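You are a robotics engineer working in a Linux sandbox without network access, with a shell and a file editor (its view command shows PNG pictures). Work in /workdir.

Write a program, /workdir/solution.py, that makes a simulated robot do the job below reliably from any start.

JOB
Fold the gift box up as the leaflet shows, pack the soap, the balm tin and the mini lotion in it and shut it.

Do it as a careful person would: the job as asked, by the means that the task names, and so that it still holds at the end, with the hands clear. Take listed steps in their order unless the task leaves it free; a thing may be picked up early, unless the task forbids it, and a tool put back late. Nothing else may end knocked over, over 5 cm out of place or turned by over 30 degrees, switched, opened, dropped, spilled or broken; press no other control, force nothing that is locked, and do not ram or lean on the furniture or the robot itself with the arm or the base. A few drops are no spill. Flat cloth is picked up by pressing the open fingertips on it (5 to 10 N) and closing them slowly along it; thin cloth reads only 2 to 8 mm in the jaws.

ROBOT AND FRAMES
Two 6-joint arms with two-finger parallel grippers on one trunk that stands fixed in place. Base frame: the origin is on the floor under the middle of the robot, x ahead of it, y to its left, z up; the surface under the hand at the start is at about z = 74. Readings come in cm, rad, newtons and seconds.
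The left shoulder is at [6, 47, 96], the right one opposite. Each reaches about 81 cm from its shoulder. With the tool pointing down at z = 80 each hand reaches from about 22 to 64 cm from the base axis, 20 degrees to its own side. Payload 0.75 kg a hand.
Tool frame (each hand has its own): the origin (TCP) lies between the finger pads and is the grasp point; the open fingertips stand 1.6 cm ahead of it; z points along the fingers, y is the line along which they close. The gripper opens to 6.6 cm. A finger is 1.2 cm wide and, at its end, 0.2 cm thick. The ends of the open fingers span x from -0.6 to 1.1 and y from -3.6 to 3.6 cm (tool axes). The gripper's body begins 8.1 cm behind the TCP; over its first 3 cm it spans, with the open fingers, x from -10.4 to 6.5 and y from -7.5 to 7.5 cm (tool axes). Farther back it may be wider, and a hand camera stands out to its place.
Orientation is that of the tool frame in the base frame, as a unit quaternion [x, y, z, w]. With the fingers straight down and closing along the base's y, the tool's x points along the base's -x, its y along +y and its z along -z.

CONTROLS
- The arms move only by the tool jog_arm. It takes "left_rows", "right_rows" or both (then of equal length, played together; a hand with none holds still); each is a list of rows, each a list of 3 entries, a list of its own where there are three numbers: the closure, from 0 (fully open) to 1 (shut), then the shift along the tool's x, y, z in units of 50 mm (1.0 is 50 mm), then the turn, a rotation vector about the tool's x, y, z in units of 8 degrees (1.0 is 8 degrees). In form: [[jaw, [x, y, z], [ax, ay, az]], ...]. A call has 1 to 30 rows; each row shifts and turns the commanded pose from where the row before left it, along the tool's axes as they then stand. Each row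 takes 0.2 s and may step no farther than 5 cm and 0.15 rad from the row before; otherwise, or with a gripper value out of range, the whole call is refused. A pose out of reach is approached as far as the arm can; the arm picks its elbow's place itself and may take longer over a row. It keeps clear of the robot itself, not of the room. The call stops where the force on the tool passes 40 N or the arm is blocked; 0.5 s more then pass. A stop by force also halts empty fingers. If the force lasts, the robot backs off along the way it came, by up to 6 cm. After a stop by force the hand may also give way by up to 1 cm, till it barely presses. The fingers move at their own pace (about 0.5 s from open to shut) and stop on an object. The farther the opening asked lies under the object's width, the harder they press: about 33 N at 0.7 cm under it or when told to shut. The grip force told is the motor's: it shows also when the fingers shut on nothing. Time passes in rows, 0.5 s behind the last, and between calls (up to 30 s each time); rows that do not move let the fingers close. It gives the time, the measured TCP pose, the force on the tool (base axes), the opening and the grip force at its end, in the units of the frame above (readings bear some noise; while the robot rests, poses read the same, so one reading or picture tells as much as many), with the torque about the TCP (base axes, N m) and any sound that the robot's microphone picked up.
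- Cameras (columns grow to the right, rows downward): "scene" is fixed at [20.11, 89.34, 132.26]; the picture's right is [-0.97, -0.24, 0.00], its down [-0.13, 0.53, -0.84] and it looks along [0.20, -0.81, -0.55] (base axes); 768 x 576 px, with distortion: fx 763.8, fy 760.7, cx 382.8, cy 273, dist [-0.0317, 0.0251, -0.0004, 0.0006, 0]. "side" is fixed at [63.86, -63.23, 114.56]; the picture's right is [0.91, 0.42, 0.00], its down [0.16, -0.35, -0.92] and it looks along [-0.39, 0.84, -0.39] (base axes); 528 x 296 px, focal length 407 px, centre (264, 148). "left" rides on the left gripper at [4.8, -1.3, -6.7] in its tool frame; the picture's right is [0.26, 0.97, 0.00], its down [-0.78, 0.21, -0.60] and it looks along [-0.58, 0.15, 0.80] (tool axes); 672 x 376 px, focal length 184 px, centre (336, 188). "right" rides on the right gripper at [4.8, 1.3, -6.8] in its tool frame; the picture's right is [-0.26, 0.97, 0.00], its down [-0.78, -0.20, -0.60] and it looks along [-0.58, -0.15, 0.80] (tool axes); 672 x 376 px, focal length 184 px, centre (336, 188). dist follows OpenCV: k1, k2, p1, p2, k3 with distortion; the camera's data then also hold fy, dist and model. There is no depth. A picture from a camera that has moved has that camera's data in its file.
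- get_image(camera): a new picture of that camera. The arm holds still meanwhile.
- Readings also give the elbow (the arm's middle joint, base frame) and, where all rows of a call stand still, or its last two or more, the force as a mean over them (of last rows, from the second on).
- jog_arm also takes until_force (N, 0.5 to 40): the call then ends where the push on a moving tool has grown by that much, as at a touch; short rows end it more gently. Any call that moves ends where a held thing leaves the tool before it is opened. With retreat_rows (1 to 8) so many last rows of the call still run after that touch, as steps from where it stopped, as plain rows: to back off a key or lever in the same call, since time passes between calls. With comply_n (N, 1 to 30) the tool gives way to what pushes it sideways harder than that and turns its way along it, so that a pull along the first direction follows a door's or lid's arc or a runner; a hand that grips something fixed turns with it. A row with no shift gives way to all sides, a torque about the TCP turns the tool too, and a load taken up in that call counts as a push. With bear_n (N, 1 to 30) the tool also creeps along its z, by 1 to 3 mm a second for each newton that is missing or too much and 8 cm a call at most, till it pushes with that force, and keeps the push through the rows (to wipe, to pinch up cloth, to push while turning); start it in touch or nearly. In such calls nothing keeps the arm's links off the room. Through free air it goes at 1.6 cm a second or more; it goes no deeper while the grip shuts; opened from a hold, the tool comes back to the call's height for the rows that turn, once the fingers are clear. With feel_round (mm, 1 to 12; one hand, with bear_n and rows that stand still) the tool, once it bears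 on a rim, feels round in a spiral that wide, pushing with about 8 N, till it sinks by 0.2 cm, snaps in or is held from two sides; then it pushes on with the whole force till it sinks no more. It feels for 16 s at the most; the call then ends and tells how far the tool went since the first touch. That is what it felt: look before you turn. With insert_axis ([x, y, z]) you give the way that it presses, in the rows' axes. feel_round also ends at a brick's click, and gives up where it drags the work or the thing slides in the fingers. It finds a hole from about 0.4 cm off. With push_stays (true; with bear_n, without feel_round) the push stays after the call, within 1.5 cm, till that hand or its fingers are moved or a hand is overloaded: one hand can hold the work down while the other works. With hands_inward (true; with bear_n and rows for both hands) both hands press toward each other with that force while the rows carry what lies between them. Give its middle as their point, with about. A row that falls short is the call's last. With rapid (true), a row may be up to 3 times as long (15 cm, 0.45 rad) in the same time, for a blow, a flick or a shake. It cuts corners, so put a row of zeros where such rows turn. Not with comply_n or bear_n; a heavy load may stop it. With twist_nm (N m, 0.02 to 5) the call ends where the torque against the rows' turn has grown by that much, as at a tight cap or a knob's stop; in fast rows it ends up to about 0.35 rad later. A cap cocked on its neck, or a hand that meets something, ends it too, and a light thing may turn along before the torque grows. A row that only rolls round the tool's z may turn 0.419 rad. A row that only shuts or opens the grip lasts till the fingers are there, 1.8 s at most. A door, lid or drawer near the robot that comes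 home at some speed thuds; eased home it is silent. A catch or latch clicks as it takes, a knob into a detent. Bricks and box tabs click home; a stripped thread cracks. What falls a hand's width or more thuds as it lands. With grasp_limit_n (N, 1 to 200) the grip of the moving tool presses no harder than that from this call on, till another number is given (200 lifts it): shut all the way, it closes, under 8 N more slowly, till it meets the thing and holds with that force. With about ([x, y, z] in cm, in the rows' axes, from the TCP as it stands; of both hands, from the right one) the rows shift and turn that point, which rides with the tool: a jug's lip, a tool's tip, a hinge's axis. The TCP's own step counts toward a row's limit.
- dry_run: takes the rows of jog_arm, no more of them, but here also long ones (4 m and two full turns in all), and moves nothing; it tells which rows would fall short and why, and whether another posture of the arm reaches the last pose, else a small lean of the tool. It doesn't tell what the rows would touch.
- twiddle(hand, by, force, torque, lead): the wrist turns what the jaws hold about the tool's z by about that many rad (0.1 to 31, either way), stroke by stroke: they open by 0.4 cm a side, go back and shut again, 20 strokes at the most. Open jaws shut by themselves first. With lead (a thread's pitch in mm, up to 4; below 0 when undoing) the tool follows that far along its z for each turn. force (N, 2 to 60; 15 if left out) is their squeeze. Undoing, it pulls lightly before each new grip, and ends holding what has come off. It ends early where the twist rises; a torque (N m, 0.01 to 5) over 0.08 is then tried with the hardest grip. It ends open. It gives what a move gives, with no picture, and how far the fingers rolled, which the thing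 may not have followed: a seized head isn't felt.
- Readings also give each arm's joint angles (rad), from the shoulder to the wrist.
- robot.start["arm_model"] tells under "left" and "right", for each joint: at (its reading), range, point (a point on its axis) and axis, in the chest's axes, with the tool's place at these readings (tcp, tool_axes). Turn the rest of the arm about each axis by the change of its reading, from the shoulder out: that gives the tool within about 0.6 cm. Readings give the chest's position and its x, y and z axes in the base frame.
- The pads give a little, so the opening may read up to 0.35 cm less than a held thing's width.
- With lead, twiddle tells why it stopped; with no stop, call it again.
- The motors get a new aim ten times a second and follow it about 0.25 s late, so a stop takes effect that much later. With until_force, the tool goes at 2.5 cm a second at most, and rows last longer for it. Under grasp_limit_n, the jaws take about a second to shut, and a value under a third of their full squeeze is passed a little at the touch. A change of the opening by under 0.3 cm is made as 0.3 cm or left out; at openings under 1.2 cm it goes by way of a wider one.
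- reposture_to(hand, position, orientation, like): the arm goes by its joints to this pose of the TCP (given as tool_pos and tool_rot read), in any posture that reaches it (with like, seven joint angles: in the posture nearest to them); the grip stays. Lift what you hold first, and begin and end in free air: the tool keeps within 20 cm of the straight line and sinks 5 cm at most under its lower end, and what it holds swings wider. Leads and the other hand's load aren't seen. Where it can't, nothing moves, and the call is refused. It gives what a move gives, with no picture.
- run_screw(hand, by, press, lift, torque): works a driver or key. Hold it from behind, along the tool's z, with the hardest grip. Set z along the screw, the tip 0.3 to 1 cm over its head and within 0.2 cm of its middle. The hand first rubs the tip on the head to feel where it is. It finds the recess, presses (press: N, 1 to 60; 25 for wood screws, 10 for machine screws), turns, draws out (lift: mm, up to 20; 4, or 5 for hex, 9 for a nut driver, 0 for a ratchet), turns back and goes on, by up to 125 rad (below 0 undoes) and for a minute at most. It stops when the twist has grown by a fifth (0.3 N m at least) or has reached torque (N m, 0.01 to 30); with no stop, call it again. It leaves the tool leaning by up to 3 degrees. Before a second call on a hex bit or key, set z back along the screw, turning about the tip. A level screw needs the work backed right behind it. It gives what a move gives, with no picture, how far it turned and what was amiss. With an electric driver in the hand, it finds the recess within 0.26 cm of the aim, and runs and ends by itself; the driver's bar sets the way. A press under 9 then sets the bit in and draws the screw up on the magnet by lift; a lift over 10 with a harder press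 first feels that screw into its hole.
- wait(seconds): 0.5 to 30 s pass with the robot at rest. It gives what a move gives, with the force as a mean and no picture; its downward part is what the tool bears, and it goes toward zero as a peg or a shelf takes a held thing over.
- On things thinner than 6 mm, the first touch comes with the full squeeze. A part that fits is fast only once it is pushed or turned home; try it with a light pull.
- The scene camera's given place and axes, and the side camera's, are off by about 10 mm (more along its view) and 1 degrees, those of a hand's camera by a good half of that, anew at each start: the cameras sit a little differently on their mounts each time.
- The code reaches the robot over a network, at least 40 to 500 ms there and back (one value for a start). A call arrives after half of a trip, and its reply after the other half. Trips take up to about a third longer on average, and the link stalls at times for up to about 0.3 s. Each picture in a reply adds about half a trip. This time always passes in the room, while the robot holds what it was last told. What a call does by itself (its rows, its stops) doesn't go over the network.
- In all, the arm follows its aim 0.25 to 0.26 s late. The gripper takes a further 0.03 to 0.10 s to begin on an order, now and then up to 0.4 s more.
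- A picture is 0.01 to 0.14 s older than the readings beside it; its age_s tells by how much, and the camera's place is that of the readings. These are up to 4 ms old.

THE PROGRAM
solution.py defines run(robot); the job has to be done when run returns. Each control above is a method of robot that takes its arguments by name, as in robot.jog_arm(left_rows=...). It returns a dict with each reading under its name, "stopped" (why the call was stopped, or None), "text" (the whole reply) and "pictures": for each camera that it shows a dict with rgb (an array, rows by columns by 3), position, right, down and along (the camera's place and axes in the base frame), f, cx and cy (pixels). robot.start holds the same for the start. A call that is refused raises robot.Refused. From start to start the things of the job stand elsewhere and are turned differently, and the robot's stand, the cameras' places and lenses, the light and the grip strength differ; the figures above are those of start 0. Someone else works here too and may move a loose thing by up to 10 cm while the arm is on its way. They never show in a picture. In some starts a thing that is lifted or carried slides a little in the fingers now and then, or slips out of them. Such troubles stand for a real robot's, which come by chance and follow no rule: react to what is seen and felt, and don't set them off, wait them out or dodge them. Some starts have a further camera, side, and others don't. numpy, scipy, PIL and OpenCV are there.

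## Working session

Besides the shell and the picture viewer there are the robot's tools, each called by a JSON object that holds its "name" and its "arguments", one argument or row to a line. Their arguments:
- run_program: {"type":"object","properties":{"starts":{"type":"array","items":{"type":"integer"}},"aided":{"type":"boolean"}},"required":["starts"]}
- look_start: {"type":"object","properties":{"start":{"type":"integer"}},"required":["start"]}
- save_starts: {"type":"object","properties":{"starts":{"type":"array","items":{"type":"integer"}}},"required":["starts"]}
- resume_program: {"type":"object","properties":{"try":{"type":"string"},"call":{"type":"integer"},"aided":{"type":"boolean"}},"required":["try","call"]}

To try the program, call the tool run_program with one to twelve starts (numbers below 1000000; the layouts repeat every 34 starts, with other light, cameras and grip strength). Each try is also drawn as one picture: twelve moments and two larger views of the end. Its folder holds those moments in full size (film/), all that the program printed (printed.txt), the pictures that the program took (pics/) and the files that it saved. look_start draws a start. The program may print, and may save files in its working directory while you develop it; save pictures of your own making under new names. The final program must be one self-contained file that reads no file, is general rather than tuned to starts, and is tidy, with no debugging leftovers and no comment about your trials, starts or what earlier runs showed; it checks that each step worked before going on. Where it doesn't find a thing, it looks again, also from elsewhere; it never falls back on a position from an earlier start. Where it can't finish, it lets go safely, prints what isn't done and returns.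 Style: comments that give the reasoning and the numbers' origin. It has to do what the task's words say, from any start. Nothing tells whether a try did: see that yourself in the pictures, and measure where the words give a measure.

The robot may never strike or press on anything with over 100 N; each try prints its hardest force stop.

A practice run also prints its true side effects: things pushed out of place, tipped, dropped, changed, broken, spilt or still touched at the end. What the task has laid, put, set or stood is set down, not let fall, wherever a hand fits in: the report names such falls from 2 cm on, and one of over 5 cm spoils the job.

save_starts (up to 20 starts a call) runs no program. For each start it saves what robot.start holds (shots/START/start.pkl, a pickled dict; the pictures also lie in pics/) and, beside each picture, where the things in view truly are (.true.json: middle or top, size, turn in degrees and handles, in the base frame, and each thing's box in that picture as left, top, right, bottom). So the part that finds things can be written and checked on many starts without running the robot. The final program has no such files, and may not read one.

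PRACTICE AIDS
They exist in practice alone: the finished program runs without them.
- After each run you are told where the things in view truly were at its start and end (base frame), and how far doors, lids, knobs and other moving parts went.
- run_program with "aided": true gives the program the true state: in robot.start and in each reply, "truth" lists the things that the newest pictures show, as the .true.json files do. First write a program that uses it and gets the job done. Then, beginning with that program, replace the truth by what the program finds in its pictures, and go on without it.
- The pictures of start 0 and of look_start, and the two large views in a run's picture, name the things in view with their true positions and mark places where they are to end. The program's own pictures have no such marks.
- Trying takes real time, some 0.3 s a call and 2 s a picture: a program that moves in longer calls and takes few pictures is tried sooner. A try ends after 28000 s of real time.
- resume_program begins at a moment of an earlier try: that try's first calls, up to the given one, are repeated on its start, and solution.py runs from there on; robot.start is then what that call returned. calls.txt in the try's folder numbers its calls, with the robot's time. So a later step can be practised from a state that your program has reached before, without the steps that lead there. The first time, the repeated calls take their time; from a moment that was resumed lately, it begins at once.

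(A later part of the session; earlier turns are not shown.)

```bash
cd /workdir; cat src/4_folding.py
```

```text
# ------------------------------------------------------------------------------------------------ folding

class Folder(Hands):
    """The leaflet's steps. Places on the table are (x, y, heading) at which both arms reach the step's work."""

    def repeat(self, what, tries, done, act):
        """Act, which ends with a look, until done() holds. After a mishap the hands let go and look anew."""
        for _ in range(tries):
            if done():
                return
            try:
                act()
            except Bumped:
                self.let_go()
                self.overlook()
                self.look(2, 8)
        if not done():
            raise Stuck(what)

    def fold(self, crease, enough, tries, act):
        """Work a crease till it is seen to rest at enough degrees."""
        self.repeat(f'the {crease.replace("_", " ")} does not stay folded', tries,
                    lambda: self.world.angle(crease) >= enough, act)
        self.doubts = {}

    @staticmethod
    def check_pinch(arm):
        if not 0.1 < arm.width < 1.3:       # one layer of card reads 0.2, the doubled front wall 0.85
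            raise Bumped(f'the {arm.hand} hand does not have the card')

    def pinch(self, arm, point, R):
        """Take the box by one of its walls."""
        self.over(arm, point, R, TIP, 3.6)
        self.to(arm, opening=0, n=5)
        self.go()
        self.check_pinch(arm)
        self.pinching = arm

    def slide(self, x, y, yaw, tilt=0):
        """Move the pinched box, its back raised by tilt about the front wall's foot."""
        arm, foot = self.pinching, V(0, -HALF_Y - CARD / 2, 0)
        point, R = self.at(arm), self.attitude(arm)
        self.world.put(V(x, y, TABLE) + rz(yaw) @ (foot - rot(EX, tilt) @ foot), yaw, tilt)
        self.origin, self.B = self.world.box()
        self.to(arm, point, R, step=1.5)
        self.go()

    def bend(self, crease, pose, top, rest, seconds, opening, z):
        """Pinch a small panel with the left hand, turn it about its crease, hold it there and ease it back.

        pose gives the fingertips' place and orientation for an angle of the crease.
        """
        arm, start = self.left, self.world.angle(crease)
        self.doubts = {crease: (-18, 102)}
        point, R = pose(start)
        self.over(arm, point - 4 * R[:, 2], R, TIP, opening, z)
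        self.to(arm, point)
        self.go(settle=True)
        self.to(arm, opening=0, n=4)
        self.go()
        self.check_pinch(arm)
        for angle in np.linspace(start, top, 24):
            self.to(arm, *pose(angle), n=1)
        self.go()
        self.robot.wait(seconds=seconds)
        self.check_pinch(arm)
        self.world.folded(crease, rest, 4)
        self.doubts = {crease: (rest - 28, rest + 12)}
        for angle in np.linspace(top, rest, 10)[1:]:
            self.to(arm, *pose(angle), n=1)
        self.release(arm, 2.3, z)
        self.go()

    # ---- the blank goes to where both hands reach it

    def reaching(self, arm, point):
        """Fingers down, leaning toward the shoulder as far as the distance asks for."""
        way = (SHOULDER[arm.hand] - self.base(point)) * (1, 1, 0)
        angle, way = np.interp(norm(way), (50, 58, 65, 70, 75), (0, 15, 28, 40, 50)), unit(way) @ self.B
        return frame(-EZ * cosd(angle) - way * sind(angle), way)

    def drag(self, x, y, yaw):
        """Two fingers press on the flat card, far apart, and take it along against the table's friction of 0.3."""
        # On the front strip, as near to the right shoulder as keeps the hand off the robot's own platform.
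        along = next((X for X in (-6, -3, 0, 3) if self.base((X, -14.5, 0))[0] > 30), 6)
        spots = {self.left: (V(0, 12, CARD), 13), self.right: (V(along, -14.5, CARD), 9)}
        for arm, (spot, _) in spots.items():
            R = self.reaching(arm, spot)
            self.over(arm, spot + 0.8 * EZ, R, lowest_tip(R), 0)
        for arm, (spot, force) in spots.items():
            self.to(arm, spot, force=-force * EZ)
        self.go()
        start, goal = V(*self.origin[:2], self.world.yaw), V(x, y, yaw)
        for x, y, yaw in np.linspace(start, goal, int(norm((goal - start) * (1, 1, 0.2))) + 3)[1:]:
            self.world.put((x, y, TABLE), yaw)
            self.origin, self.B = self.world.box()
            for arm, (spot, force) in spots.items():
                way = spot - self.at(arm)
                pull = 0.2 * way / max(norm(way), 0.3)
                self.to(arm, spot, self.reaching(arm, spot), force=force * (pull - EZ), n=1)
        self.go()
        for arm in self.arms:
            self.up(arm, 10)
        self.go()
        self.look(2, 8)

    def place(self, goal, cm, degrees):
        self.repeat('the blank does not slide into reach', 6,
                    lambda: norm(self.origin[:2] - goal[:2]) < cm and abs(self.world.yaw - goal[2]) < degrees,
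                    lambda: self.drag(*goal))

    def place_blank(self):
        # Not farther to the right than need be, where the board is.
        self.home = V(41.3, np.clip(self.origin[1] + 0.5, 19.5, 21.5), 2)
        self.place(self.home, 1, 3)

    # ---- the side walls

    # The left hand's lean, and where along the crease it lifts and pushes. The outer finger is the lower one.
    SIDE_WORK = {'far': (lean(12, 25), -2, 1), 'near': (lean(-9, 36), -3, 2)}

    def arc(self, hinge, out, angle, radius, inward=0, onward=0, **how):
        """The left fingertip to a point round a side wall's crease, pushing toward the crease and round it."""
        along, normal = out * cosd(angle) + EZ * sind(angle), EZ * cosd(angle) - out * sind(angle)
        self.to(self.left, hinge + along * radius + EZ * (1 - cosd(angle)) * CARD / 2,
                force=onward * normal - inward * along, **how)

    def butt(self, R, hinge, out):
        """Set the outer finger on the table beside the wall's edge, then close the jaws till it presses on the edge.

        The jaws move it more finely than the arm could, which sticks on the table.
        """
        arm, point = self.left, hinge + out * (SIDE + 0.45)
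        self.over(arm, point + 0.7 * EZ, R, lowest_tip(R, out, OPEN), OPEN, 2.5 if norm(self.at(arm) - point) < 8 else 9)
        self.to(arm, point - 0.15 * EZ, force=-2 * EZ)
        self.go()
        for squeeze in (1.2, 0.8, 0.8):
            now, point = self.at(arm, measured=True), self.at(arm)
            gap = (now - hinge) @ out - SIDE
            if gap < -0.03 and squeeze < 1:
                break
            self.to(arm, (*point[:2], max(point[2], now[2] - 0.05)), force=-5 * out - 3 * EZ,
                    opening=max(1.5, arm.width - 2 * max(gap, 0) - squeeze), n=4)
            self.go()
            arm.tip = lowest_tip(R, out, arm.width)
        arm.meant = arm.q

    def pry(self, end, height):
        """No fingertip gets under flat card, so lift the wall's edge by friction till the crease keeps a gap.

        The pad's friction on card is about 0.35, so the 11 N on the edge carry the 3 N that the crease resists
        with; the holding hand pushes back with half of it. Tells whether the edge stayed on the finger.
        """
        (R, y, _), out, holder = self.SIDE_WORK[end], EX * SIDES[end], self.right
        self.butt(R, out * HALF_X + EY * y, out)
        hinge, weight = self.at(self.left) - out * SIDE, holder.force[2] * EZ
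        self.to(holder, force=weight + 5.5 * out, n=3)
        self.arc(hinge, out, 0, SIDE, 7.7, -3, n=1)
        rise, missing, held = 0, height, True
        for _ in range(3):
            if held and missing > 0.15:
                full = rise + missing
                while rise < full:      # slowly at first, while the joints' friction turns round
                    rise = min(rise + 0.1 + 0.4 * min(rise, 0.8), full)
                    self.arc(hinge, out, math.degrees(rise / SIDE), SIDE, min(11, 7.7 + 3.3 * rise),
                             min(1.2 + 0.4 * rise, 10 * rise - 2), n=1)
                self.go()
                now = self.at(self.left, measured=True)
                held, missing = norm(now - hinge) > SIDE - 0.8, height - now[2]
        rest = max(3, 0.55 * math.degrees(rise / SIDE) - 4)
        self.to(holder, force=weight, n=3)
        self.arc(hinge, out, rest, SIDE, 4.4, n=4)
        self.arc(hinge, out, rest, SIDE + 0.9, tip=lowest_tip(R, out, OPEN), opening=OPEN, n=3)
        self.go()
        return held

    def swing(self, end, *stages):
        """Swing a side wall up on the finger through these (angle, radius), with the force that its crease asks.

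        From the arm's lag, the crease resists with 5 N cm, and 0.16 more for each degree.
        """
        out = EX * SIDES[end]
        for angle, radius in stages:
            self.arc(out * HALF_X + EY * self.SIDE_WORK[end][2], out, angle, radius,
                     3 * (angle < 35), (5 + 0.16 * angle) / np.interp(angle, (68, 92), (4.5, 3.8)))

    def scoop(self, end):
        """Slide the fingertip into the gap and lift the wall."""
        (R, _, y), out = self.SIDE_WORK[end], EX * SIDES[end]
        self.butt(R, out * HALF_X + EY * y, out)
        self.swing(end, (3, 4.1), (10, 4.1), (20, 4), (30, 3.9), (40, 3.7), (55, 3.6), (68, 3.6))
        self.go()

    def overbend(self, end):
        """Press the wall over as far as its ears allow, 142 degrees, and let it come back slowly."""
        out = EX * SIDES[end]
        hinge = out * HALF_X + EY * self.SIDE_WORK[end][2]
        self.swing(end, *((angle, 3.9) for angle in range(80, 141, 12)))
        self.arc(hinge, out, 142, 3.9, 0, 10.5)     # 12 N would bend the ears backward
        self.go()
        self.robot.wait(seconds=25)
        for angle in (135, 122, 110, *range(103, 65, -6)):
            self.arc(hinge, out, angle, 4, 0, max(0, angle - 85) / 10, n=1)
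        self.arc(hinge, out, 62, 6.4)
        self.up(self.left)
        self.go()
        for ear in ('_front_ear', '_back_ear'):
            self.world.folded(end + ear, -4, 5)

    def raise_side(self, end):
        crease, out, (R, _, y) = end + '_side', EX * SIDES[end], self.SIDE_WORK[end]
        height = 1.7        # cm at the edge, or 22 degrees, of which 6 stay

        def act():
            nonlocal height
            self.place(self.home + (-0.3, 0, 2), 1.5, 6)
            self.hold(self.right, -1, -6, lean(-20, -42), 22)
            self.doubts = {crease: (0, 100)}
            angle = min(self.world.angle(crease), 80) - 12
            if angle > 3:
                self.over(self.left, out * (HALF_X + 6.4 * cosd(angle)) + EY * y + EZ * 6.4 * sind(angle),
                          R, lowest_tip(R, out, OPEN), OPEN)
                self.arc(out * HALF_X + EY * y, out, angle, 3.9)
                self.swing(end, *((a, 3.8) for a in np.arange(angle + 12, 75, 12)))
            else:
                held = self.pry(end, height)
                self.look()
                if not held or height < 1.3:        # a slip undoes the set: go up in smaller stages
                    height = height + 0.8 if held else max(1.1, height - 0.35)
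                    return
                self.scoop(end)
                self.look()
                if self.world.angle(crease) < 45:
                    return
            self.overbend(end)
            self.look()

        self.fold(crease, 76, 12, act)

    def raise_sides(self):
        self.raise_side('far')
        self.up(self.left)
        self.left.travel(self.base((-11.5, 9, 9)), self.B @ self.SIDE_WORK['near'][0], TIP, OPEN)
        self.raise_side('near')

    # ---- the ears

    def fold_ear(self, end, which):
        s, e, crease = SIDES[end], 1 if which == 'back' else -1, f'{end}_{which}_ear'
        up, inward = V(s * cosd(86), 0, sind(86)), V(-s * sind(86), 0, cosd(86))    # the side walls rest at about 85

        def pose(angle):
            along = e * EY * cosd(angle) + inward * sind(angle)
            return (V(s * HALF_X, e * EAR_Y, CARD / 2) + 2.7 * up + 4.5 * along,
                    frame(along * sind(11) - up * cosd(11), s * along))

        def act():
            self.place(self.home + (-0.8, 0, 3), 2, 7)
            self.hold(self.right, 0, -15.4, lean(0, -34, EY), 18)
            self.bend(crease, pose, 150, 88, 4, 4, 9)
            self.world.folded(end + '_side', self.world.angle(end + '_side'), 4)
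            self.look()

        self.fold(crease, 75, 4, act)

    def fold_ears(self):
        for end, which in (('far', 'back'), ('near', 'back'), ('near', 'front'), ('far', 'front')):
            self.fold_ear(end, which)

    # ---- the front wall

    def crease_front(self):
        """The right hand holds the front strip flat while the left tips the box over it by the near wall."""
        hinge, point, R = V(0, -HALF_Y, CARD / 2), V(-8.9, 0, 1.9), rot(EY, -4) @ lean(0, 36)

        def swing(start, end, n):
            for angle in np.linspace(start, end, n + 1)[1:]:
                self.to(self.left, hinge + rot(EX, angle) @ (point - hinge), rot(EX, angle) @ R, n=1)
            self.go()

        def act():
            self.over(self.left, point + 7 * EZ, R)
            self.hold(self.right, 5.5, -15.3, lean(-16, -31, EY), 15)
            self.pinch(self.left, point, R)
            self.doubts = {'front_wall': (0, 60)}
            swing(0, 74, 11)
            self.robot.wait(seconds=6)
            swing(74, 36, 6)        # where the crease carries nothing, so that the holder can leave
            self.up(self.right, 3)
            self.to(self.right, (5.5, -18, 11))
            self.go()
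            swing(36, 0, 6)
            self.world.folded('front_wall', 30, 5)
            self.right.travel(V(36, -8, 88), self.B @ self.attitude(self.right))
            self.go()
            self.slide(38.5, 12.5, 13)
            self.release(self.left, 3.3, back=0)
            self.go()
            self.look(1, 3)

        self.fold('front_wall', 22, 3, act)

    @staticmethod
    def roll(wall, strip):
        """The right hand's inner finger on the inner wall: the front wall raised, and the strip turned in, so far.

        The finger stays 3.3 cm out on the inner wall; a shorter lever jams on the ears. Meanwhile the jaws open,
        so that the outer finger comes down outside the front wall.
        """
        def along(angle):
            return rot(EX, -angle) @ -EY

        inward = along(180 + strip)
        point = (FRONT * EZ + TOP * along(90 + np.clip(strip - 10, 0, 90)) + 3.3 * along(90 + strip)
                 - inward * CARD / 2)
        opening = np.interp(strip, (0, 60, 100, 160), (0, point[1] + 1.8, point[1] + 1, point[1] + 0.8))
        angle = min(45, np.interp(strip, (0, 40, 100, 160), (45, 28, 10, -3)) + 90 - wall)
        R = rot(EX, angle) @ rot(EY, -np.interp(angle, (10, 45), (27, 10))) @ DOWN      # clear of the left hand
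        force = 22 / (3.3 + TOP * (strip < 100) + FRONT * (wall < 91))      # these creases resist with 22 N cm
        Q = rot(EX, 90 - wall)
        return dict(point=V(-2.5, -HALF_Y, CARD / 2) + Q @ point, R=R, opening=opening,
                    tip=TIP + EY * np.sign(R[1, 1]) * opening / 2, force=force * Q @ inward)

    def roll_strip(self):
        wall = self.world.angle('front_wall') - 7
        strip = max(0, self.world.angle('wall_top') + self.world.angle('inner_wall'))
        self.expect_front((52, 36, 60), 3)     # where they come to rest if this fails
        self.hold(self.left, -0.5, 4.3, lean(3, 38), 20)
        start = self.roll(wall, strip)
        way_in = V(0, 2.3, -0.3) if strip < 30 else 4 * start['R'][:, 2]
        self.over(self.right, start['point'] - way_in, start['R'], start['tip'], start['opening'], 11)
        for angle in np.linspace(wall, 90, 5):
            self.to(self.right, **self.roll(angle, strip), n=3)
        for angle in np.arange(160, strip + 5, -20)[::-1]:
            self.to(self.right, **self.roll(91, angle), n=3)
        self.go()

    def seat_tabs(self):
        """The right hand pinches the doubled wall, and the left one presses its top till both tabs click.

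        The top slopes up to its inner edge, where alone a push has a lever: the left fingertips lie across it.
        """
        left, right = self.arms
        point, edge = V(-2.5, -6.56, 2.4), V(6.3, -6.15, 5.1)
        # The tabs drag on the floor, so the finger rises as the jaws shut: its friction lifts them.
        self.to(right, point + 0.2 * EZ, tip=TIP, force=2 * EZ, opening=0, n=5)
        self.to(right, point, rot(EY, -36) @ DOWN, n=5)
        self.go()
        self.to(right, n=2)
        self.go(grasp_limit_n=12)       # enough against the crease, and the inner wall can still slide
        self.over(left, edge + EZ, lean(21, 11), TIP, 0)
        for force in (14, 22, 30):
            if self.clicks < 2:
                self.to(left, edge, force=-force * EZ)
                self.go()
        self.up(left, 7)
        self.to(left, (9, 0, 10))
        self.go()
        self.release(right)
        self.go(grasp_limit_n=200)

    def expect_front(self, angles, spread):
        for crease, angle in zip(('front_wall', 'wall_top', 'inner_wall'), angles):
            self.world.folded(crease, angle, spread)

    def roll_front(self):
        def act():
            self.clicks, self.doubts = 0, {'inner_wall': (0, 112), 'front_wall': (30, 96)}
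            if self.world.angle('front_wall') < 85:
                self.roll_strip()
            else:
                self.pinch(self.right, V(-2.5, -6.56, 2.4), rot(EY, -36) @ DOWN)
            self.seat_tabs()
            if self.clicks:
                self.doubts = {'front_wall': (30, 96)}
                self.expect_front((90, 80, 100), 0.1)
                for end in SIDES:       # the wall draws the ears down, and with them the side walls upright
                    self.world.folded(end + '_side', 89, 0.1)
                    self.world.folded(end + '_front_ear', 90, 0.1)
            self.overlook()
            self.look(1, 3)

        self.repeat('the front wall does not lock', 4, lambda: self.clicks and self.world.angle('front_wall') > 84, act)
        self.expect_front((90, 80, 100), 0.1)
        self.doubts = {}

    # ---- the back wall, the wings and the flap

    def present(self, x, y, yaw, tilt=0):
        """The right hand takes the front wall, leaning away from the lid's work, and sets the box ready."""
        if self.pinching is not self.right:
            self.pinch(self.right, V(-4, -6.56, 2.7), rot(EY, -36) @ DOWN)
        elif norm(self.origin[:2] - (x, y)) < 1 and abs(self.B[2, 1] - sind(tilt)) < 0.06:
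            return
        self.slide(x, y, yaw, tilt)
        self.look_at_lid()

    def look_at_lid(self):
        self.overlook()
        for crease, spread in (('back_wall', 6), ('lid', 4), ('flap', 8)):
            self.world.folded(crease, self.world.angle(crease), spread)
        self.look(1, 3)

    def raise_back(self):
        """The box is tipped so that the left finger gets under the flap, and that pushes lid and back wall up."""
        left, right = self.arms
        foot, hinge = V(0, -HALF_Y - CARD / 2, 0), V(0, HALF_Y, CARD / 2)

        def act():
            self.present(42, 13, 5)
            self.doubts = {'back_wall': (0, 72)}
            point, R = self.at(right), self.attitude(right)

            def move(tilt, angle, n, push=0):
                Q = rot(EX, tilt)
                self.to(right, foot + Q @ (point - foot), Q @ R, n=n)
                self.to(left, foot + Q @ (hinge + rot(EX, angle) @ V(0, 19, -CARD / 2) - foot),
                        force=rot(EX, tilt + angle) @ EZ * push, n=n)

            left.travel(self.base((0, 31, 22)), self.B @ lean(0, 45, EY), TIP, 0)
            self.to(left, (0, 31, 14))
            self.go(settle=True)
            self.to(left, (0, 32, 8))
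            self.to(right, foot + rot(EX, 20) @ (point - foot), rot(EX, 20) @ R)
            self.go()
            self.to(left, (0, 25, 8))
            self.go()
            for tilt, angle in ((20, 5), (20, 15), (20, 25), (15, 40), (8, 57), (0, 75), (0, 87), (0, 99)):
                move(tilt, angle, 3, 1)
            self.go()
            self.robot.wait(seconds=8)
            for angle in range(90, 39, -10):
                move(0, angle, 2)
            self.to(left, (0, 26, 16))
            self.look_at_lid()

        self.fold('back_wall', 28, 3, act)

    def lid(self, more=0):
        """The middle of the lid's crease, the way to its free edge, and its normal, if the back wall gives by more."""
        back = self.world.angle('back_wall') + more
        Q = rot(EX, back + self.world.angle('lid'))
        return V(0, HALF_Y, CARD / 2) + rot(EX, back) @ EY * BACK, Q @ EY, Q @ EZ

    def fold_wing(self, end):
        s, crease = SIDES[end], end + '_wing'

        def pose(angle):
            hinge, along, normal = self.lid()
            out = s * EX * cosd(angle) + normal * sind(angle)
            return hinge + 9.2 * along + s * EX * WING_X + 2.6 * out, frame(-along * cosd(33) - out * sind(33), -out)

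        def act():
            self.present(43, 13, 14, 16)    # tipped, since the hand has to come along the lid from above
            self.bend(crease, pose, 150, 88, 20, 5.3, 21)
            self.look_at_lid()

        self.fold(crease, 82, 4, act)

    def fold_flap(self):
        def pose(angle):        # near the end the lid is pulled back, so that the hand doesn't come out level
            back = min(0, 38 - self.world.angle('back_wall'))
            hinge, along, normal = self.lid(np.interp(angle, (60, 110), (0, back)))
            out = along * cosd(angle) + normal * sind(angle)
            return hinge + LID * along + 2 * EX + 1.6 * out, frame(EX * sind(5) - out * cosd(5), -EX)

        def act():
            self.present(41, 14, 5)
            self.bend('flap', pose, 110, 66, 2, 5.3, 21)
            self.look_at_lid()

        self.fold('flap', 45, 4, act)

    def fold_lid_tabs(self):
        self.fold_wing('far')
        self.fold_wing('near')
        self.fold_flap()
```

```bash
cd /workdir; cat src/5_job.py; cat dev/debug.py; cat dev/lg
```

```text
# ---------------------------------------------------------------------------------------- packing and shutting

class Job(Folder):
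    # Side by side, each with its length along X. They leave room for a finger beside each, and keep 1 cm from the
    # side walls and the front wall, where the wings and the flap come down.
    PLACES = {'soap': (-3.6, -1.4), 'tin': (4.3, -1.4), 'lotion': (1, 3.7)}
    GRIP = 0.7      # height of the fingertips over what a thing lies on
    # For things at the end of the reach, the mildest first: the hand's lean along the thing and across it, and a
    # skew of the jaws, which turn the thing as they shut.
    GRIPS = sorted(itertools.product(range(-40, 41, 8), range(-12, 13, 6), range(-24, 25, 12)),
                   key=lambda grip: np.abs(grip) @ (1, 3, 1.5))

    def locate(self, name):
        """The point under a thing and its heading, looked for from place to place."""
        left, right = self.arms
        for arm, x, y in ((right, 38, -8), (left, 36, 16), (right, 48, -20), (right, 32, -30), (left, 44, 30),
                          (right, 34, 2)):
            self.park(left if arm is right else right)
            self.up(arm, 18)
            arm.travel(V(x, y, 92 if arm is right else 96), DOWN, TIP, OPEN)
            self.go(settle=True)
            for eye in (arm.hand, 'scene'):
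                found = find_lying(self.picture(eye), name, V(44, -6), 36)
                if found:
                    return found
        raise Stuck(f'the {name} is not to be seen')

    def lies_packed(self, name, under, yaw):
        """On the floor, and clear of where the wings and the flap come down."""
        length, width, _ = GOODS[name][0]
        c, s = abs(cosd(yaw - self.world.yaw)), abs(sind(yaw - self.world.yaw))
        half = V(length, width) / 2 if name == 'tin' else V(length * c + width * s, length * s + width * c) / 2
        middle = self.local(under)[:2]
        return all(middle - half > (-7.9, -5.4)) and all(middle + half < (7.9, 6.8))

    def bare_spot(self):
        """Bare table that both hands reach, with as much room round it as a thing and the open fingers need."""
        views = [top_view(cam, cam['tone'], V(38, 0, TABLE), 22, 0.5) for cam in map(self.picture, ('scene', 'right'))]
        bare = np.any([is_table(cv2.blur(tone, (3, 3))) for tone, _ in views], 0)
        room, cells = cv2.distanceTransform(bare.astype(np.uint8), cv2.DIST_L2, 5) * 0.5, views[0][1]
        left, right = (np.linalg.norm((cells - shoulder)[..., :2], axis=2) for shoulder in SHOULDER.values())
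        far = np.maximum(left + 5, right)       # the left hand has to stand upright there
        score = np.minimum(room, 6) - 0.05 * far - 9 * ((far > 62) | (cells[..., 0] < 30))
        return cells.reshape(-1, 3)[score.argmax()]

    def plan(self, arm, name, under, yaw, goal):
        """The most upright grip that reaches both the thing and the goal: the hand's orientation at each, or None."""
        def reaches(point, R):
            return arm.reaches(point + self.GRIP * EZ, R) and arm.reaches(point + 7 * EZ, R)

        def bearing(point):
            return math.degrees(math.atan2(*(point - SHOULDER[arm.hand])[1::-1]))

        def twist(point, R):
            return abs(arm.solve(point + self.GRIP * EZ, R)[5])

        into_box = goal[2] > TABLE
        for along, across, skew in self.GRIPS[:1] if into_box else self.GRIPS:
            if (GOODS[name][0][1] + 1.2 * abs(sind(skew))) / cosd(skew) > OPEN - 1:
                continue
            pairs = []
            for heading in range(0, 360, 30) if name == 'tin' else (yaw, yaw + 180):
                pick = rz(heading + skew) @ rot(EX, across) @ rot(EY, along) @ DOWN
                puts = ([self.B @ DOWN, self.B @ rz(180) @ DOWN] if into_box
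                        else [rz(bearing(goal) - bearing(under)) @ pick])
                pairs += [(pick, put) for put in puts if reaches(under, pick) and reaches(goal, put)]
            if pairs:
                return min(pairs, key=lambda pair: twist(under, pair[0]) + twist(goal, pair[1]))
        return None

    def hover(self, arm, name, found, goal):
        """Go over a thing and look till it lies as expected. Gives the point under it and the plan for the grip."""
        for _ in range(3):
            plan = self.plan(arm, name, *found, goal)
            if plan is None:
                break
            was = found[0]
            self.over(arm, self.local(was + 6.2 * EZ), self.B.T @ plan[0], TIP, OPEN)
            found = find_lying(self.picture(arm.hand), name, was, 12)
            if found is None:
                break
            plan = self.plan(arm, name, *found, goal)
            if plan and norm((found[0] - was)[:2]) < 1.5:
                return found[0], *plan
        raise Bumped(f'the {name} is elsewhere')

    def lift_to(self, arm, point, R):
        """Carry low, in case the thing slips out: 1.2 cm over the walls, or over the other things."""
        height = 6.9 if arm is self.left else 5
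        self.up(arm, height)
        arm.travel(V(*point[:2], TABLE + height), R)
        self.go(settle=True)

    def set_down(self, arm, point, R):
        self.over(arm, point + 0.5 * EZ, R, TIP, None, 0)
        self.to(arm, point, force=-2 * EZ)
        self.go()
        self.to(arm, opening=arm.width + 0.9, n=3)
        self.up(arm, 10)
        self.go()

    def aim_into_box(self, name, point, grip):
        """Over the box: see that it is still there, and how far off the fingers' middle the thing lies."""
        cams = [self.picture('scene'), self.picture('left')]
        self.world.moved(1, 3)
        if not self.world.explain(cams, {}, False):
            raise Bumped('the box has moved')
        self.origin, self.B = self.world.box()
        tips = self.base(self.at(self.left, measured=True))
        found = find_good(cams[1], name, tips - grip, 3, 0.4)
        return point - EX * ((found[0] - tips) @ self.B[:, 0] if found else 0)

    def carry(self, arm, name, found, goal):
        """Take a thing across its width and set it down at goal; after a mishap, where it came from."""
        under, pick, put = self.hover(arm, name, found, goal)
        grip = EZ * max(self.GRIP, 0.2 + abs(pick[2, 1]) * OPEN / 2 + abs(pick[2, 0]) * 0.6)
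        self.over(arm, self.local(under + grip), self.B.T @ pick, TIP, OPEN, 0)
        self.to(arm, opening=0, n=4)
        self.go()
        if not -0.7 < arm.width - GOODS[name][0][1] < 1.2:
            raise Bumped(f'the {name} is not in the hand')
        try:
            point, R = self.local(goal + grip), self.B.T @ put
            self.lift_to(arm, goal, put)
            self.set_down(arm, self.aim_into_box(name, point, grip) if goal[2] > TABLE else point, R)
        except Bumped:
            if arm.opening == 0 and arm.width > 2:
                arm.restart(arm.sent)
                self.lift_to(arm, under, pick)
                self.set_down(arm, self.local(under + grip), self.B.T @ pick)
            raise

    def stand_box(self, x, y, yaw):
        """Have the box stand free at about this place."""
        def act():
            self.present(x, y, yaw)
            self.release(self.right)
            self.go()
            self.look_at_lid()

        self.repeat('the box does not stay in place', 3, lambda: not self.pinching
                    and norm(self.origin[:2] - (x, y)) < 2.5 and abs(self.world.yaw - yaw) < 8, act)

    def pack_good(self, name):
        """Only the right hand reaches the board and only the left one stands upright over the box: they relay."""
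        left, right = self.arms
        found = None
        for _ in range(10):
            try:
                self.stand_box(39, 17.5, 15)        # leaves bare table before it
                found = found or self.locate(name)
                place = self.base((*self.PLACES[name], CARD))
                arm = left if self.plan(left, name, *found, place) else right
                self.park(right if arm is left else left)
                goal = place if arm is left else self.bare_spot()
                self.carry(arm, name, found, goal)
                found = find_good(self.picture(arm.hand), name, goal, 6)
                if found and self.lies_packed(name, *found):
                    return
            except Bumped:
                found = None
                self.let_go()
                self.look_at_lid()
        raise Stuck(f'the {name} is not in the box')

    def pack(self):
        missing = list(GOODS)
        for _ in range(3):
            for name in missing:
                self.pack_good(name)
            self.left.travel(self.base((0, 2, 14)), self.B @ rz(90) @ DOWN, TIP, OPEN)
            self.go(settle=True)
            cam = self.picture('left')
            found = {name: find_good(cam, name, self.base((0, 0, CARD)), 8) for name in GOODS}
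            missing = [name for name in GOODS if not (found[name] and self.lies_packed(name, *found[name]))]
            if not missing:
                return
        raise Stuck(f'the {missing[0]} is not in the box')

    # ---- shutting. Angles are the lid's against the table: 0 is wide open, 180 shut.

    @staticmethod
    def on_lid(angle, radius, gap=0):
        """A point over the lid's outside. The back wall rises with the lid till it meets its ears, at 87."""
        return (V(0, HALF_Y, CARD / 2) + rot(EX, min(angle, 87)) @ EY * BACK
                + rot(EX, angle) @ V(0, radius, -CARD / 2 - gap))

    def push_lid(self, angle, start, back=0, n=2):
        """The left hand's front finger on the lid, ever nearer its crease, which leaves room for the right hand."""
        radius = np.interp(angle, (50, 145), (11.5, 5.3))
        R = rot(EX, -np.interp(angle, (50, 90, 150, 168), (52, 44, 44, 38))) @ DOWN
        force = rot(EX, angle) @ EZ * np.interp(angle, (start, 90), (0, 20)) / radius - EY * back
        self.to(self.left, self.on_lid(angle, radius), R, TIP - EY * np.sign(R[1, 1]) * 3.5, force, n=n)

    def push_flap(self, lid, flap, radius, force, gap=0, n=2):
        Q = rot(EX, lid + flap)
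        self.to(self.right, self.on_lid(lid, LID, -CARD / 2) + Q @ V(0, radius, -CARD / 2 - gap),
                tip=TIP - EX * np.interp(lid + flap, (215, 235), (0, 0.6)), force=Q @ EZ * force, n=n)

    def shut_lid(self):
        left, right = self.arms
        start, flap = self.world.angle('back_wall') + self.world.angle('lid'), self.world.angle('flap')
        R = rot(EX, -52) @ DOWN
        self.over(left, self.on_lid(start, 16, 2.5), R, TIP - EY * np.sign(R[1, 1]) * 3.5, OPEN, 21)
        self.to(left, self.on_lid(start, 11.5, 2))
        self.go(settle=True)
        R = lean(-10, -45)
        self.over(right, (0, -6.55, 5.8), R, lowest_tip(R), 0)
        self.to(right, (0, -6.55, 4.95), force=-18 * EZ)     # on the front wall, against the push on the lid
        self.go()
        for angle in np.linspace(start, 144, 13):
            self.push_lid(angle, start)
            self.to(right, force=(0, np.interp(angle, (start, 90, 120, 144), (1, 5, 5, 1)), -18), n=2)
        self.go()
        self.to(right)
        self.to(right, (0, -10, 7), n=3)
        self.go()
        self.push_lid(155, start, n=5)
        self.to(right, (0, -11, 11))
        self.go(settle=True)
        self.push_flap(155, flap, 2.8, 0, gap=1.2, n=None)
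        self.go(settle=True)
        for share in np.linspace(0, 1, 6):      # the flap is bent past square, so that it clears the front wall
            self.push_flap(155, flap + (106 - flap) * share, 2.7, 5 * share)
            self.push_lid(155, start, 3.5 * share)
        self.go()
        for angle, radius in ((159, 2.4), (163, 1.9), (166, 1.4)):
            self.push_flap(angle, 104, radius, 6, n=3)
            self.push_lid(angle, start, 4, n=3)
        self.go()
        self.to(right, (0, -8, 8))
        self.push_lid(166, start, n=3)
        self.to(right, (0, -7.5, 10))
        self.to(right, self.on_lid(166, 11.3, 1.2), tip=lowest_tip(R))
        self.go()
        self.to(right, self.on_lid(166, 11.3))
        self.go()
        self.to(right, self.on_lid(180, 11.5), force=-5 * EZ, n=8)
        self.to(left, self.at(left) + (0, 1, 1.5), n=4)
        self.go()
        self.robot.wait(seconds=5)
        self.up(right, 12)
        self.up(left, 14)
        self.go()
        for crease, angle in (('back_wall', 88), ('lid', 90), ('flap', 88)):
            self.world.folded(crease, angle, 3)
        self.park(right)
        self.overlook()
        self.doubts = {'lid': (0, 96)}
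        self.look(1, 3)

    def shut(self):
        self.park(self.right)
        self.look_at_lid()
        self.repeat('the lid is not shut', 1, lambda: self.world.angle('back_wall') + self.world.angle('lid') > 176,
                    self.shut_lid)

    def clear(self):
        self.park(self.left, 22)
        self.park(self.right)

    STEPS = ('survey', 'place_blank', 'raise_sides', 'fold_ears', 'crease_front', 'roll_front', 'raise_back',
             'fold_lid_tabs', 'pack', 'shut', 'clear')


def run(robot):
    job = Job(robot)
    for k, step in enumerate(job.STEPS):
        try:
            getattr(job, step)()
        except (Stuck, Bumped, robot.Refused) as trouble:
            job.let_go()
            print(f'Stopped: {trouble}. Not done: {", ".join(job.STEPS[k:])}.')
            return
    print('The box is folded, packed and shut.')


# ================================================================ development only
import sys, pickle, base64
np.set_printoptions(precision=2, suppress=True, linewidth=200)
_log = open('log.txt', 'w')
def log(*a): print(*a, file=_log, flush=True)
RESUME = None
D = dict(calls=0, T={}, t0=None, step=0, text='', t=0)
def _short(n): return 'gw' if n == 'far_wing' else ''.join(w[0] for w in n.split('_'))
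_f = lambda v, d=1: ','.join(f'{x:.{d}f}' for x in v)
class Spy:
    def __init__(s, r): s.r, s.start, s.Refused = r, r.start, r.Refused; s.note(r.start)
    def note(s, r):
        D['t'] = r.get('t', D['t'])
        for t in D['T'].values(): t['old'] = 1
        for t in r.get('truth') or []:
            D['T'][t['name'].replace('gift box ', '').replace('right', 'far').replace('left', 'near').replace('lid wing', 'wing').replace('tuck ', '').replace('lid flap', 'flap').replace('balm ', '').replace('mini ', '').replace(' ', '_')] = dict(t)
    def __getattr__(s, n):
        def call(**k):
            r = getattr(s.r, n)(**k); D['calls'] += 1; s.note(r); D['last'] = r if n != 'get_image' else D.get('last')
            D['text'] += ' '.join(l for l in r['text'].split('\n') if l and not l.startswith(('t:', 't ', 'left_', 'right_', 'chest', 'left joints', 'right joints', 'stops so'))) if n != 'get_image' else ''
            return r
        return call
def _truth(j):
    T = D['T']
    if 'gift_box' not in T: return ''
    b = T['gift_box']; e = V(*b['centre'][:2], b['yaw']) - V(*j.origin[:2], j.world.yaw)
    if D['t0'] is not None: e -= D['t0']
    return _f(e) + (f" T{b['tilt']}" if b['tilt'] else '') + ' ' + ' '.join(f"{_short(n)}={t['now']:.0f}" + '?' * t.get('old', 0) for n, t in sorted(T.items()) if 'now' in t and abs(t['now']) > 2.5)
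def _who():
    f = sys._getframe(2); names = []
    while f and len(names) < 2:
        if f.f_code.co_name not in ('act', '<lambda>', '_go', '_look', '_repeat', 'repeat', 'fold'): names.append(f.f_code.co_name)
        f = f.f_back
    return '<'.join(names)
_go0, _look0, _repeat0, _fit0, _find0, _pg0 = Hands.go, Hands.look, Folder.repeat, World.fit, find_good, Job.pack_good
def _go(s, settle=False, **k):
    arms = [a for a in s.arms if a.rows]; who = _who(); goal = {a: a.meant for a in arms}; err = ''
    try: return _go0(s, settle, **k)
    except Bumped as e: err = f' BUMPED {e}'; raise
    finally:
        if arms and (err or D['text'] or settle and max(norm(a.pose(a.q)[0] - a.pose(goal[a])[0]) for a in arms) > 1.3 or not who.startswith(('over<', 'park', 'overlook', 'calibrate'))):
            out = f"#{D['calls']} {who}"
            for a in arms:
                now = s.at(a, measured=True); p, R = a.pose(goal[a])
                out += f" {a.hand[0]} {_f(now)} e {_f(now - (p + R @ a.tip - s.origin) @ s.B)} F {_f(V(*D['last'][a.hand + '_contact_force']) @ s.B, 0)}" + (f" w{a.width:.2f}" if a.width < 6.4 else '')
            log(out, '|', _truth(s), D['text'][:300], err)
        D['text'] = ''
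def _fit(w, cam, *a):
    ok = _fit0(w, cam, *a); D['fits'] = D.get('fits', '') + (cam['name'][0].upper() if ok else cam['name'][0] + '!'); return ok
_ex0 = World.explain
def _explain(w, cams, doubts, wide):
    pickle.dump(dict(x=w.x, P=w.P, mount=w.mount, doubts=doubts, wide=wide, T=D['T'], t0=D['t0'], cams=[{k: v for k, v in c.items() if k != 'tone'} for c in cams]), open(f"ex{D['calls']}.pkl", 'wb'))
    return _ex0(w, cams, doubts, wide)
World.explain = _explain
def _look(s, *a, **k):
    D['fits'] = ''
    try: _look0(s, *a, **k)
    finally:
        W = s.world; T = D['T']; bad = [f"{_short(n)}{W.angle(n) - T[n]['now']:+.0f}" for n in CREASES if n in T and not T[n].get('old') and abs(W.angle(n) - T[n]['now']) > 4]
        log(f"#{D['calls']} LOOK {D['fits']} at {_f((*s.origin[:2], W.yaw))}", ' '.join(f'{_short(n)}={W.angle(n):.0f}' for n in (s.doubts or CREASES) if s.doubts or abs(W.angle(n)) > 2.5), 'OFF ' + ' '.join(bad) if bad else '', '|', _truth(s))
def _findgood(cam, name, around, span, *a):
    r = _find0(cam, name, around, span, *a); t = D['T'].get(name)
    if span != 2 or r is None: log(f"#{D['calls']} FIND {name} {cam['name']} span {span} z {around[2]:.1f}", 'none' if r is None else f'{_f(r[0])} yaw {r[1]:.0f}', f"| {_f(V(*t['centre']) - V(*(D['t0'][:2] if D['t0'] is not None else (0, 0)), 0))} yaw {t['yaw']} T{t.get('tilt')}{'?' * t.get('old', 0)}" if t else '')
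    return r
def _save(j, tag, more=None):
    W = j.world
    pickle.dump(dict(x=W.x, P=W.P, mount=W.mount, cal=W.calibrating, arms=[{k: v for k, v in a.__dict__.items() if k != 'world'} for a in j.arms], origin=j.origin, B=j.B,
                     pinch=j.pinching and j.pinching.hand, attrs={k: v for k, v in j.__dict__.items() if k not in ('robot', 'world', 'left', 'right', 'arms', 'pinching')}, D={k: v for k, v in D.items() if k != 'last'}, more=more), open(f"{tag}{D['calls']}.pkl", 'wb'))
def _repeat(s, what, tries, done, act):
    def act2(): _save(s, 'w'); log(f"-- #{D['calls']} t={D['t']:.0f} try: {what}"); return act()
    return _repeat0(s, what, tries, done, act2)
def _pg(s, name): _save(s, 'w'); log(f"-- #{D['calls']} t={D['t']:.0f} pack {name}"); return _pg0(s, name)
Hands.go, Hands.look, Folder.repeat, World.fit, find_good, Job.pack_good = _go, _look, _repeat, _fit, _findgood, _pg
STOP = None
def run(robot):
    import traceback
    if RESUME:
        S = pickle.loads(base64.b64decode(RESUME)); D.update(S['D']); robot = Spy(robot)
        job = Job.__new__(Job); W = job.world = World.__new__(World); W.x, W.P, W.mount, W.calibrating = S['x'], S['P'], S['mount'], S['cal']
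        job.robot, job.origin, job.B = robot, S['origin'], S['B']; job.left, job.right = job.arms = [Arm.__new__(Arm), Arm.__new__(Arm)]
        for a, d in zip(job.arms, S['arms']): a.__dict__.update(d, world=W)
        job.clicks = 0; job.__dict__.update(S['attrs']); job.pinching = S['pinch'] and getattr(job, S['pinch'])
    else:
        robot = Spy(robot); job = Job(robot)
    for k, step in list(enumerate(job.STEPS))[D['step']:]:
        if step == STOP: break
        D['step'] = k; _save(job, 'w'); log(f"== #{D['calls']} t={D['t']:.0f} {step}")
        try:
            getattr(job, step)()
            if step == 'survey':
                x = job.world.x
                if 'gift_box' in D['T']: D['t0'] = V(*D['T']['gift_box']['centre'][:2], 0) - V(*job.origin[:2], 0)
                log('cal', D['fits'], np.degrees(x[:6]).round(1), np.degrees(x[15:21]).round(1), D['t0'], _f((*job.origin[:2], job.world.yaw)))
        except (Stuck, Bumped, robot.Refused) as trouble:
            log('STOPPED', step, repr(trouble), [f'{f.name}:{f.lineno}' for f in traceback.extract_tb(trouble.__traceback__)][-4:]); job.let_go(); print('stopped at', step, trouble); return
    log('FINISHED', f"t={D['t']:.0f}", _truth(job)); print('finished')
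#!/bin/bash
# lg [n] : last run's log, constant angles left out
cat ${2:-$(/workdir/dev/L)}/log.txt | sed -E 's/(fbe|ffe|nbe|nfe|fs|ns|fw)=(8[7-9]|9[0-2]) //g; s/iw=(9[7-9]|10[0-2]) //; s/wt=(7[7-9]|8[0-2]) //' | tail -n ${1:-200} | cut -c1-260
```

```bash
cd /workdir; dev/mk runs/050_start8/w256.pkl; wc -l solution.py; ls dev
```

```text
1765 solution.py
run32: rest 85 seen after 143 max; run33: dwell does NOT raise set (checking why)
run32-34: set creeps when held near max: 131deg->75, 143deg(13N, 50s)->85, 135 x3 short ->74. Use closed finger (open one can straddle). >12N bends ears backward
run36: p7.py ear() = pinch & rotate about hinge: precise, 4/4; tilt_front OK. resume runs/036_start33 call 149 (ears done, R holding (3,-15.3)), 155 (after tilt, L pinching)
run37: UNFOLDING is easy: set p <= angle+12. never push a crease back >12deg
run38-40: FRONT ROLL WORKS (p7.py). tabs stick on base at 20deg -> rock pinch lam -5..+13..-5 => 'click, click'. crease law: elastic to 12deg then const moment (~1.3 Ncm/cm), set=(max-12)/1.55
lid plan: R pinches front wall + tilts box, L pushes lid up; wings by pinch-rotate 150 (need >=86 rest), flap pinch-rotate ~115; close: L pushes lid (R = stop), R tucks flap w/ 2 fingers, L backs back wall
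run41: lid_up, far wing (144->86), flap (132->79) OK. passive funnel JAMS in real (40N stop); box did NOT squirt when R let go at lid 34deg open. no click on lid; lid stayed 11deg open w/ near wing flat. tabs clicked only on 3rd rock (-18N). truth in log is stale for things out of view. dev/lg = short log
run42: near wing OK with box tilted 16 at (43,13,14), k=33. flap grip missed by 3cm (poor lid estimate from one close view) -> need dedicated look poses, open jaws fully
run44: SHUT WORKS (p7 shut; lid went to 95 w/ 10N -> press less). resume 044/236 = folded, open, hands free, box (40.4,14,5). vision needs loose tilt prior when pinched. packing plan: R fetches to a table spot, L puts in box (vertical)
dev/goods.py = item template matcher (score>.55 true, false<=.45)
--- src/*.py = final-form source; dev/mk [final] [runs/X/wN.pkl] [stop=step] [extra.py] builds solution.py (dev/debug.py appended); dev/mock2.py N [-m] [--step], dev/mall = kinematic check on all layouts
L
a4.py
a5.py
a6.py
a7.py
a8.py
cal1.py
cal2.py
camfit.py
debug.py
e1.py
e10.py
e11.py
e12.py
e13.py
e14.py
e15.py
e16.py
e17.py
e18.py
e19.py
e2.py
e20.py
e21.py
e22.py
e23.py
e24.py
e25.py
e26.py
e27.py
e28.py
e3.py
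e4.py
e5.py
e6.py
e7.py
e8.py
e9.py
geom.py
geom2.py
goods.py
grid.py
kin.py
leaf.py
leaflets.json
lg
lib0.py
lib1.py
lib2.py
lib3.py
mall
maps.py
mini.py
mk
mk.sh
mk2.sh
mock.py
mock2.py
msum.py
opt.py
p2.py
p3.py
p4.py
p5.py
p6.py
p7.py
prim.py
relook.py
sim.py
t
vis.py
```

{"name": "resume_program", "arguments": {
  "try": "050_start8",
  "call": 256,
  "aided": true
}}

```text
start 8: the program ran to its end; ended at 814 s after 138 calls; force stops 0; side effects: none; picture: runs/051_start8/film.png
truly, at the start (base frame, cm): gift box middle [49.1, 22.2, 74.1], turned 26.0 degrees; soap middle [41.8, -11.8, 75.9], turned 90.0 degrees; gift box inside top [49.0, 22.4, 74.3], turned 26.0 degrees; balm tin middle [50.6, -11.8, 75.8], turned 74.0 degrees; mini lotion middle [59.2, -13.8, 75.9], turned 169.0 degrees; gift box left side middle [39.1, 17.5, 74.1], turned to 0.0 degrees (shut 90.0, open 0.0); gift box left back ear middle [35.1, 25.8, 74.1], turned to 0.0 degrees (shut 90.0, open 0.0); gift box left front ear middle [43.2, 8.9, 74.1], turned to -0.0 degrees (shut 90.0, open 0.0); parts board middle [50.5, -12.8, 74.4], turned 84.0 degrees; gift box left lid wing middle [32.1, 34.5, 74.1], turned to 0.0 degrees (shut 90.0, open 0.0); gift box back wall middle [45.0, 30.6, 74.1], turned to -0.0 degrees (shut 90.0, open 0.0); gift box front wall middle [53.1, 13.8, 74.1], turned to -0.0 degrees (shut 90.0, open 0.0); gift box wall top middle [54.3, 11.3, 74.1], turned to -0.0 degrees (shut 90.0, open 0.0); gift box lid middle [41.3, 38.6, 74.1], turned to 0.0 degrees (shut 90.0, open 0.0); gift box inner wall middle [55.4, 8.9, 74.1], turned to 0.0 degrees (shut 90.0, open 0.0); gift box right side middle [59.1, 27.0, 74.1], turned to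 0.0 degrees (shut 90.0, open 0.0)
truly, at the end (base frame, cm): gift box middle [40.1, 16.3, 74.1], turned 14.0 degrees; soap middle [37.5, 13.9, 75.4], turned -168.0 degrees; gift box inside top [40.1, 16.5, 74.3], turned 14.0 degrees; balm tin middle [44.5, 16.0, 75.3], turned 173.0 degrees; mini lotion middle [40.3, 20.2, 75.4], turned -78.0 degrees; gift box back wall middle [38.5, 23.1, 76.6], turned to 87.6 degrees (shut 90.0, open 0.0); gift box lid middle [40.0, 17.0, 78.6], turned to 95.4 degrees (shut 90.0, open 0.0); gift box left back ear middle [32.8, 21.3, 76.6], turned to 89.8 degrees (shut 90.0, open 0.0); gift box right back ear middle [44.4, 24.1, 76.6], turned to 89.8 degrees (shut 90.0, open 0.0); gift box left lid wing middle [32.0, 14.8, 76.8], turned to 87.8 degrees (shut 90.0, open 0.0); gift box right lid wing middle [48.0, 18.8, 76.8], turned to 87.9 degrees (shut 90.0, open 0.0); gift box left side middle [31.7, 14.3, 76.6], turned to 89.7 degrees (shut 90.0, open 0.0); gift box right side middle [48.6, 18.4, 76.6], turned to 89.7 degrees (shut 90.0, open 0.0); gift box wall top middle [41.7, 9.9, 79.0], turned to 80.1 degrees (shut 90.0, open 0.0); gift box inner wall middle [41.6, 10.3, 76.7], turned to 98.9 degrees (shut 90.0, open 0.0); gift box lid flap middle [41.5, 10.7, 76.3], turned to 84.3 degrees (shut 90.0, open 0.0)
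truly, parts that move: gift box left side turns from 90 (shut) to 0 (open) degrees: 0 at the start, 0 to 90 on the way, 89.7 at the end; gift box left back ear turns from 90 (shut) to 0 (open) degrees: 0 at the start, 0 to 91.8 on the way, 89.8 at the end; gift box left front ear turns from 90 (shut) to 0 (open) degrees: -0 at the start, -0 to 90.1 on the way, 89.6 at the end; gift box left lid wing turns from 90 (shut) to 0 (open) degrees: 0 at the start, -0.1 to 146.6 on the way, 87.8 at the end; gift box back wall turns from 90 (shut) to 0 (open) degrees: -0 at the start, -1.1 to 90.5 on the way, 87.6 at the end; gift box front wall turns from 90 (shut) to 0 (open) degrees: -0 at the start, -0 to 90.6 on the way, 89.5 at the end; gift box wall top turns from 90 (shut) to 0 (open) degrees: -0 at the start, -0 to 97.1 on the way, 80.1 at the end; gift box lid turns from 90 (shut) to 0 (open) degrees: 0 at the start, -0.4 to 95.4 on the way, 95.4 at the end
stopped at shut the lid is not shut
```

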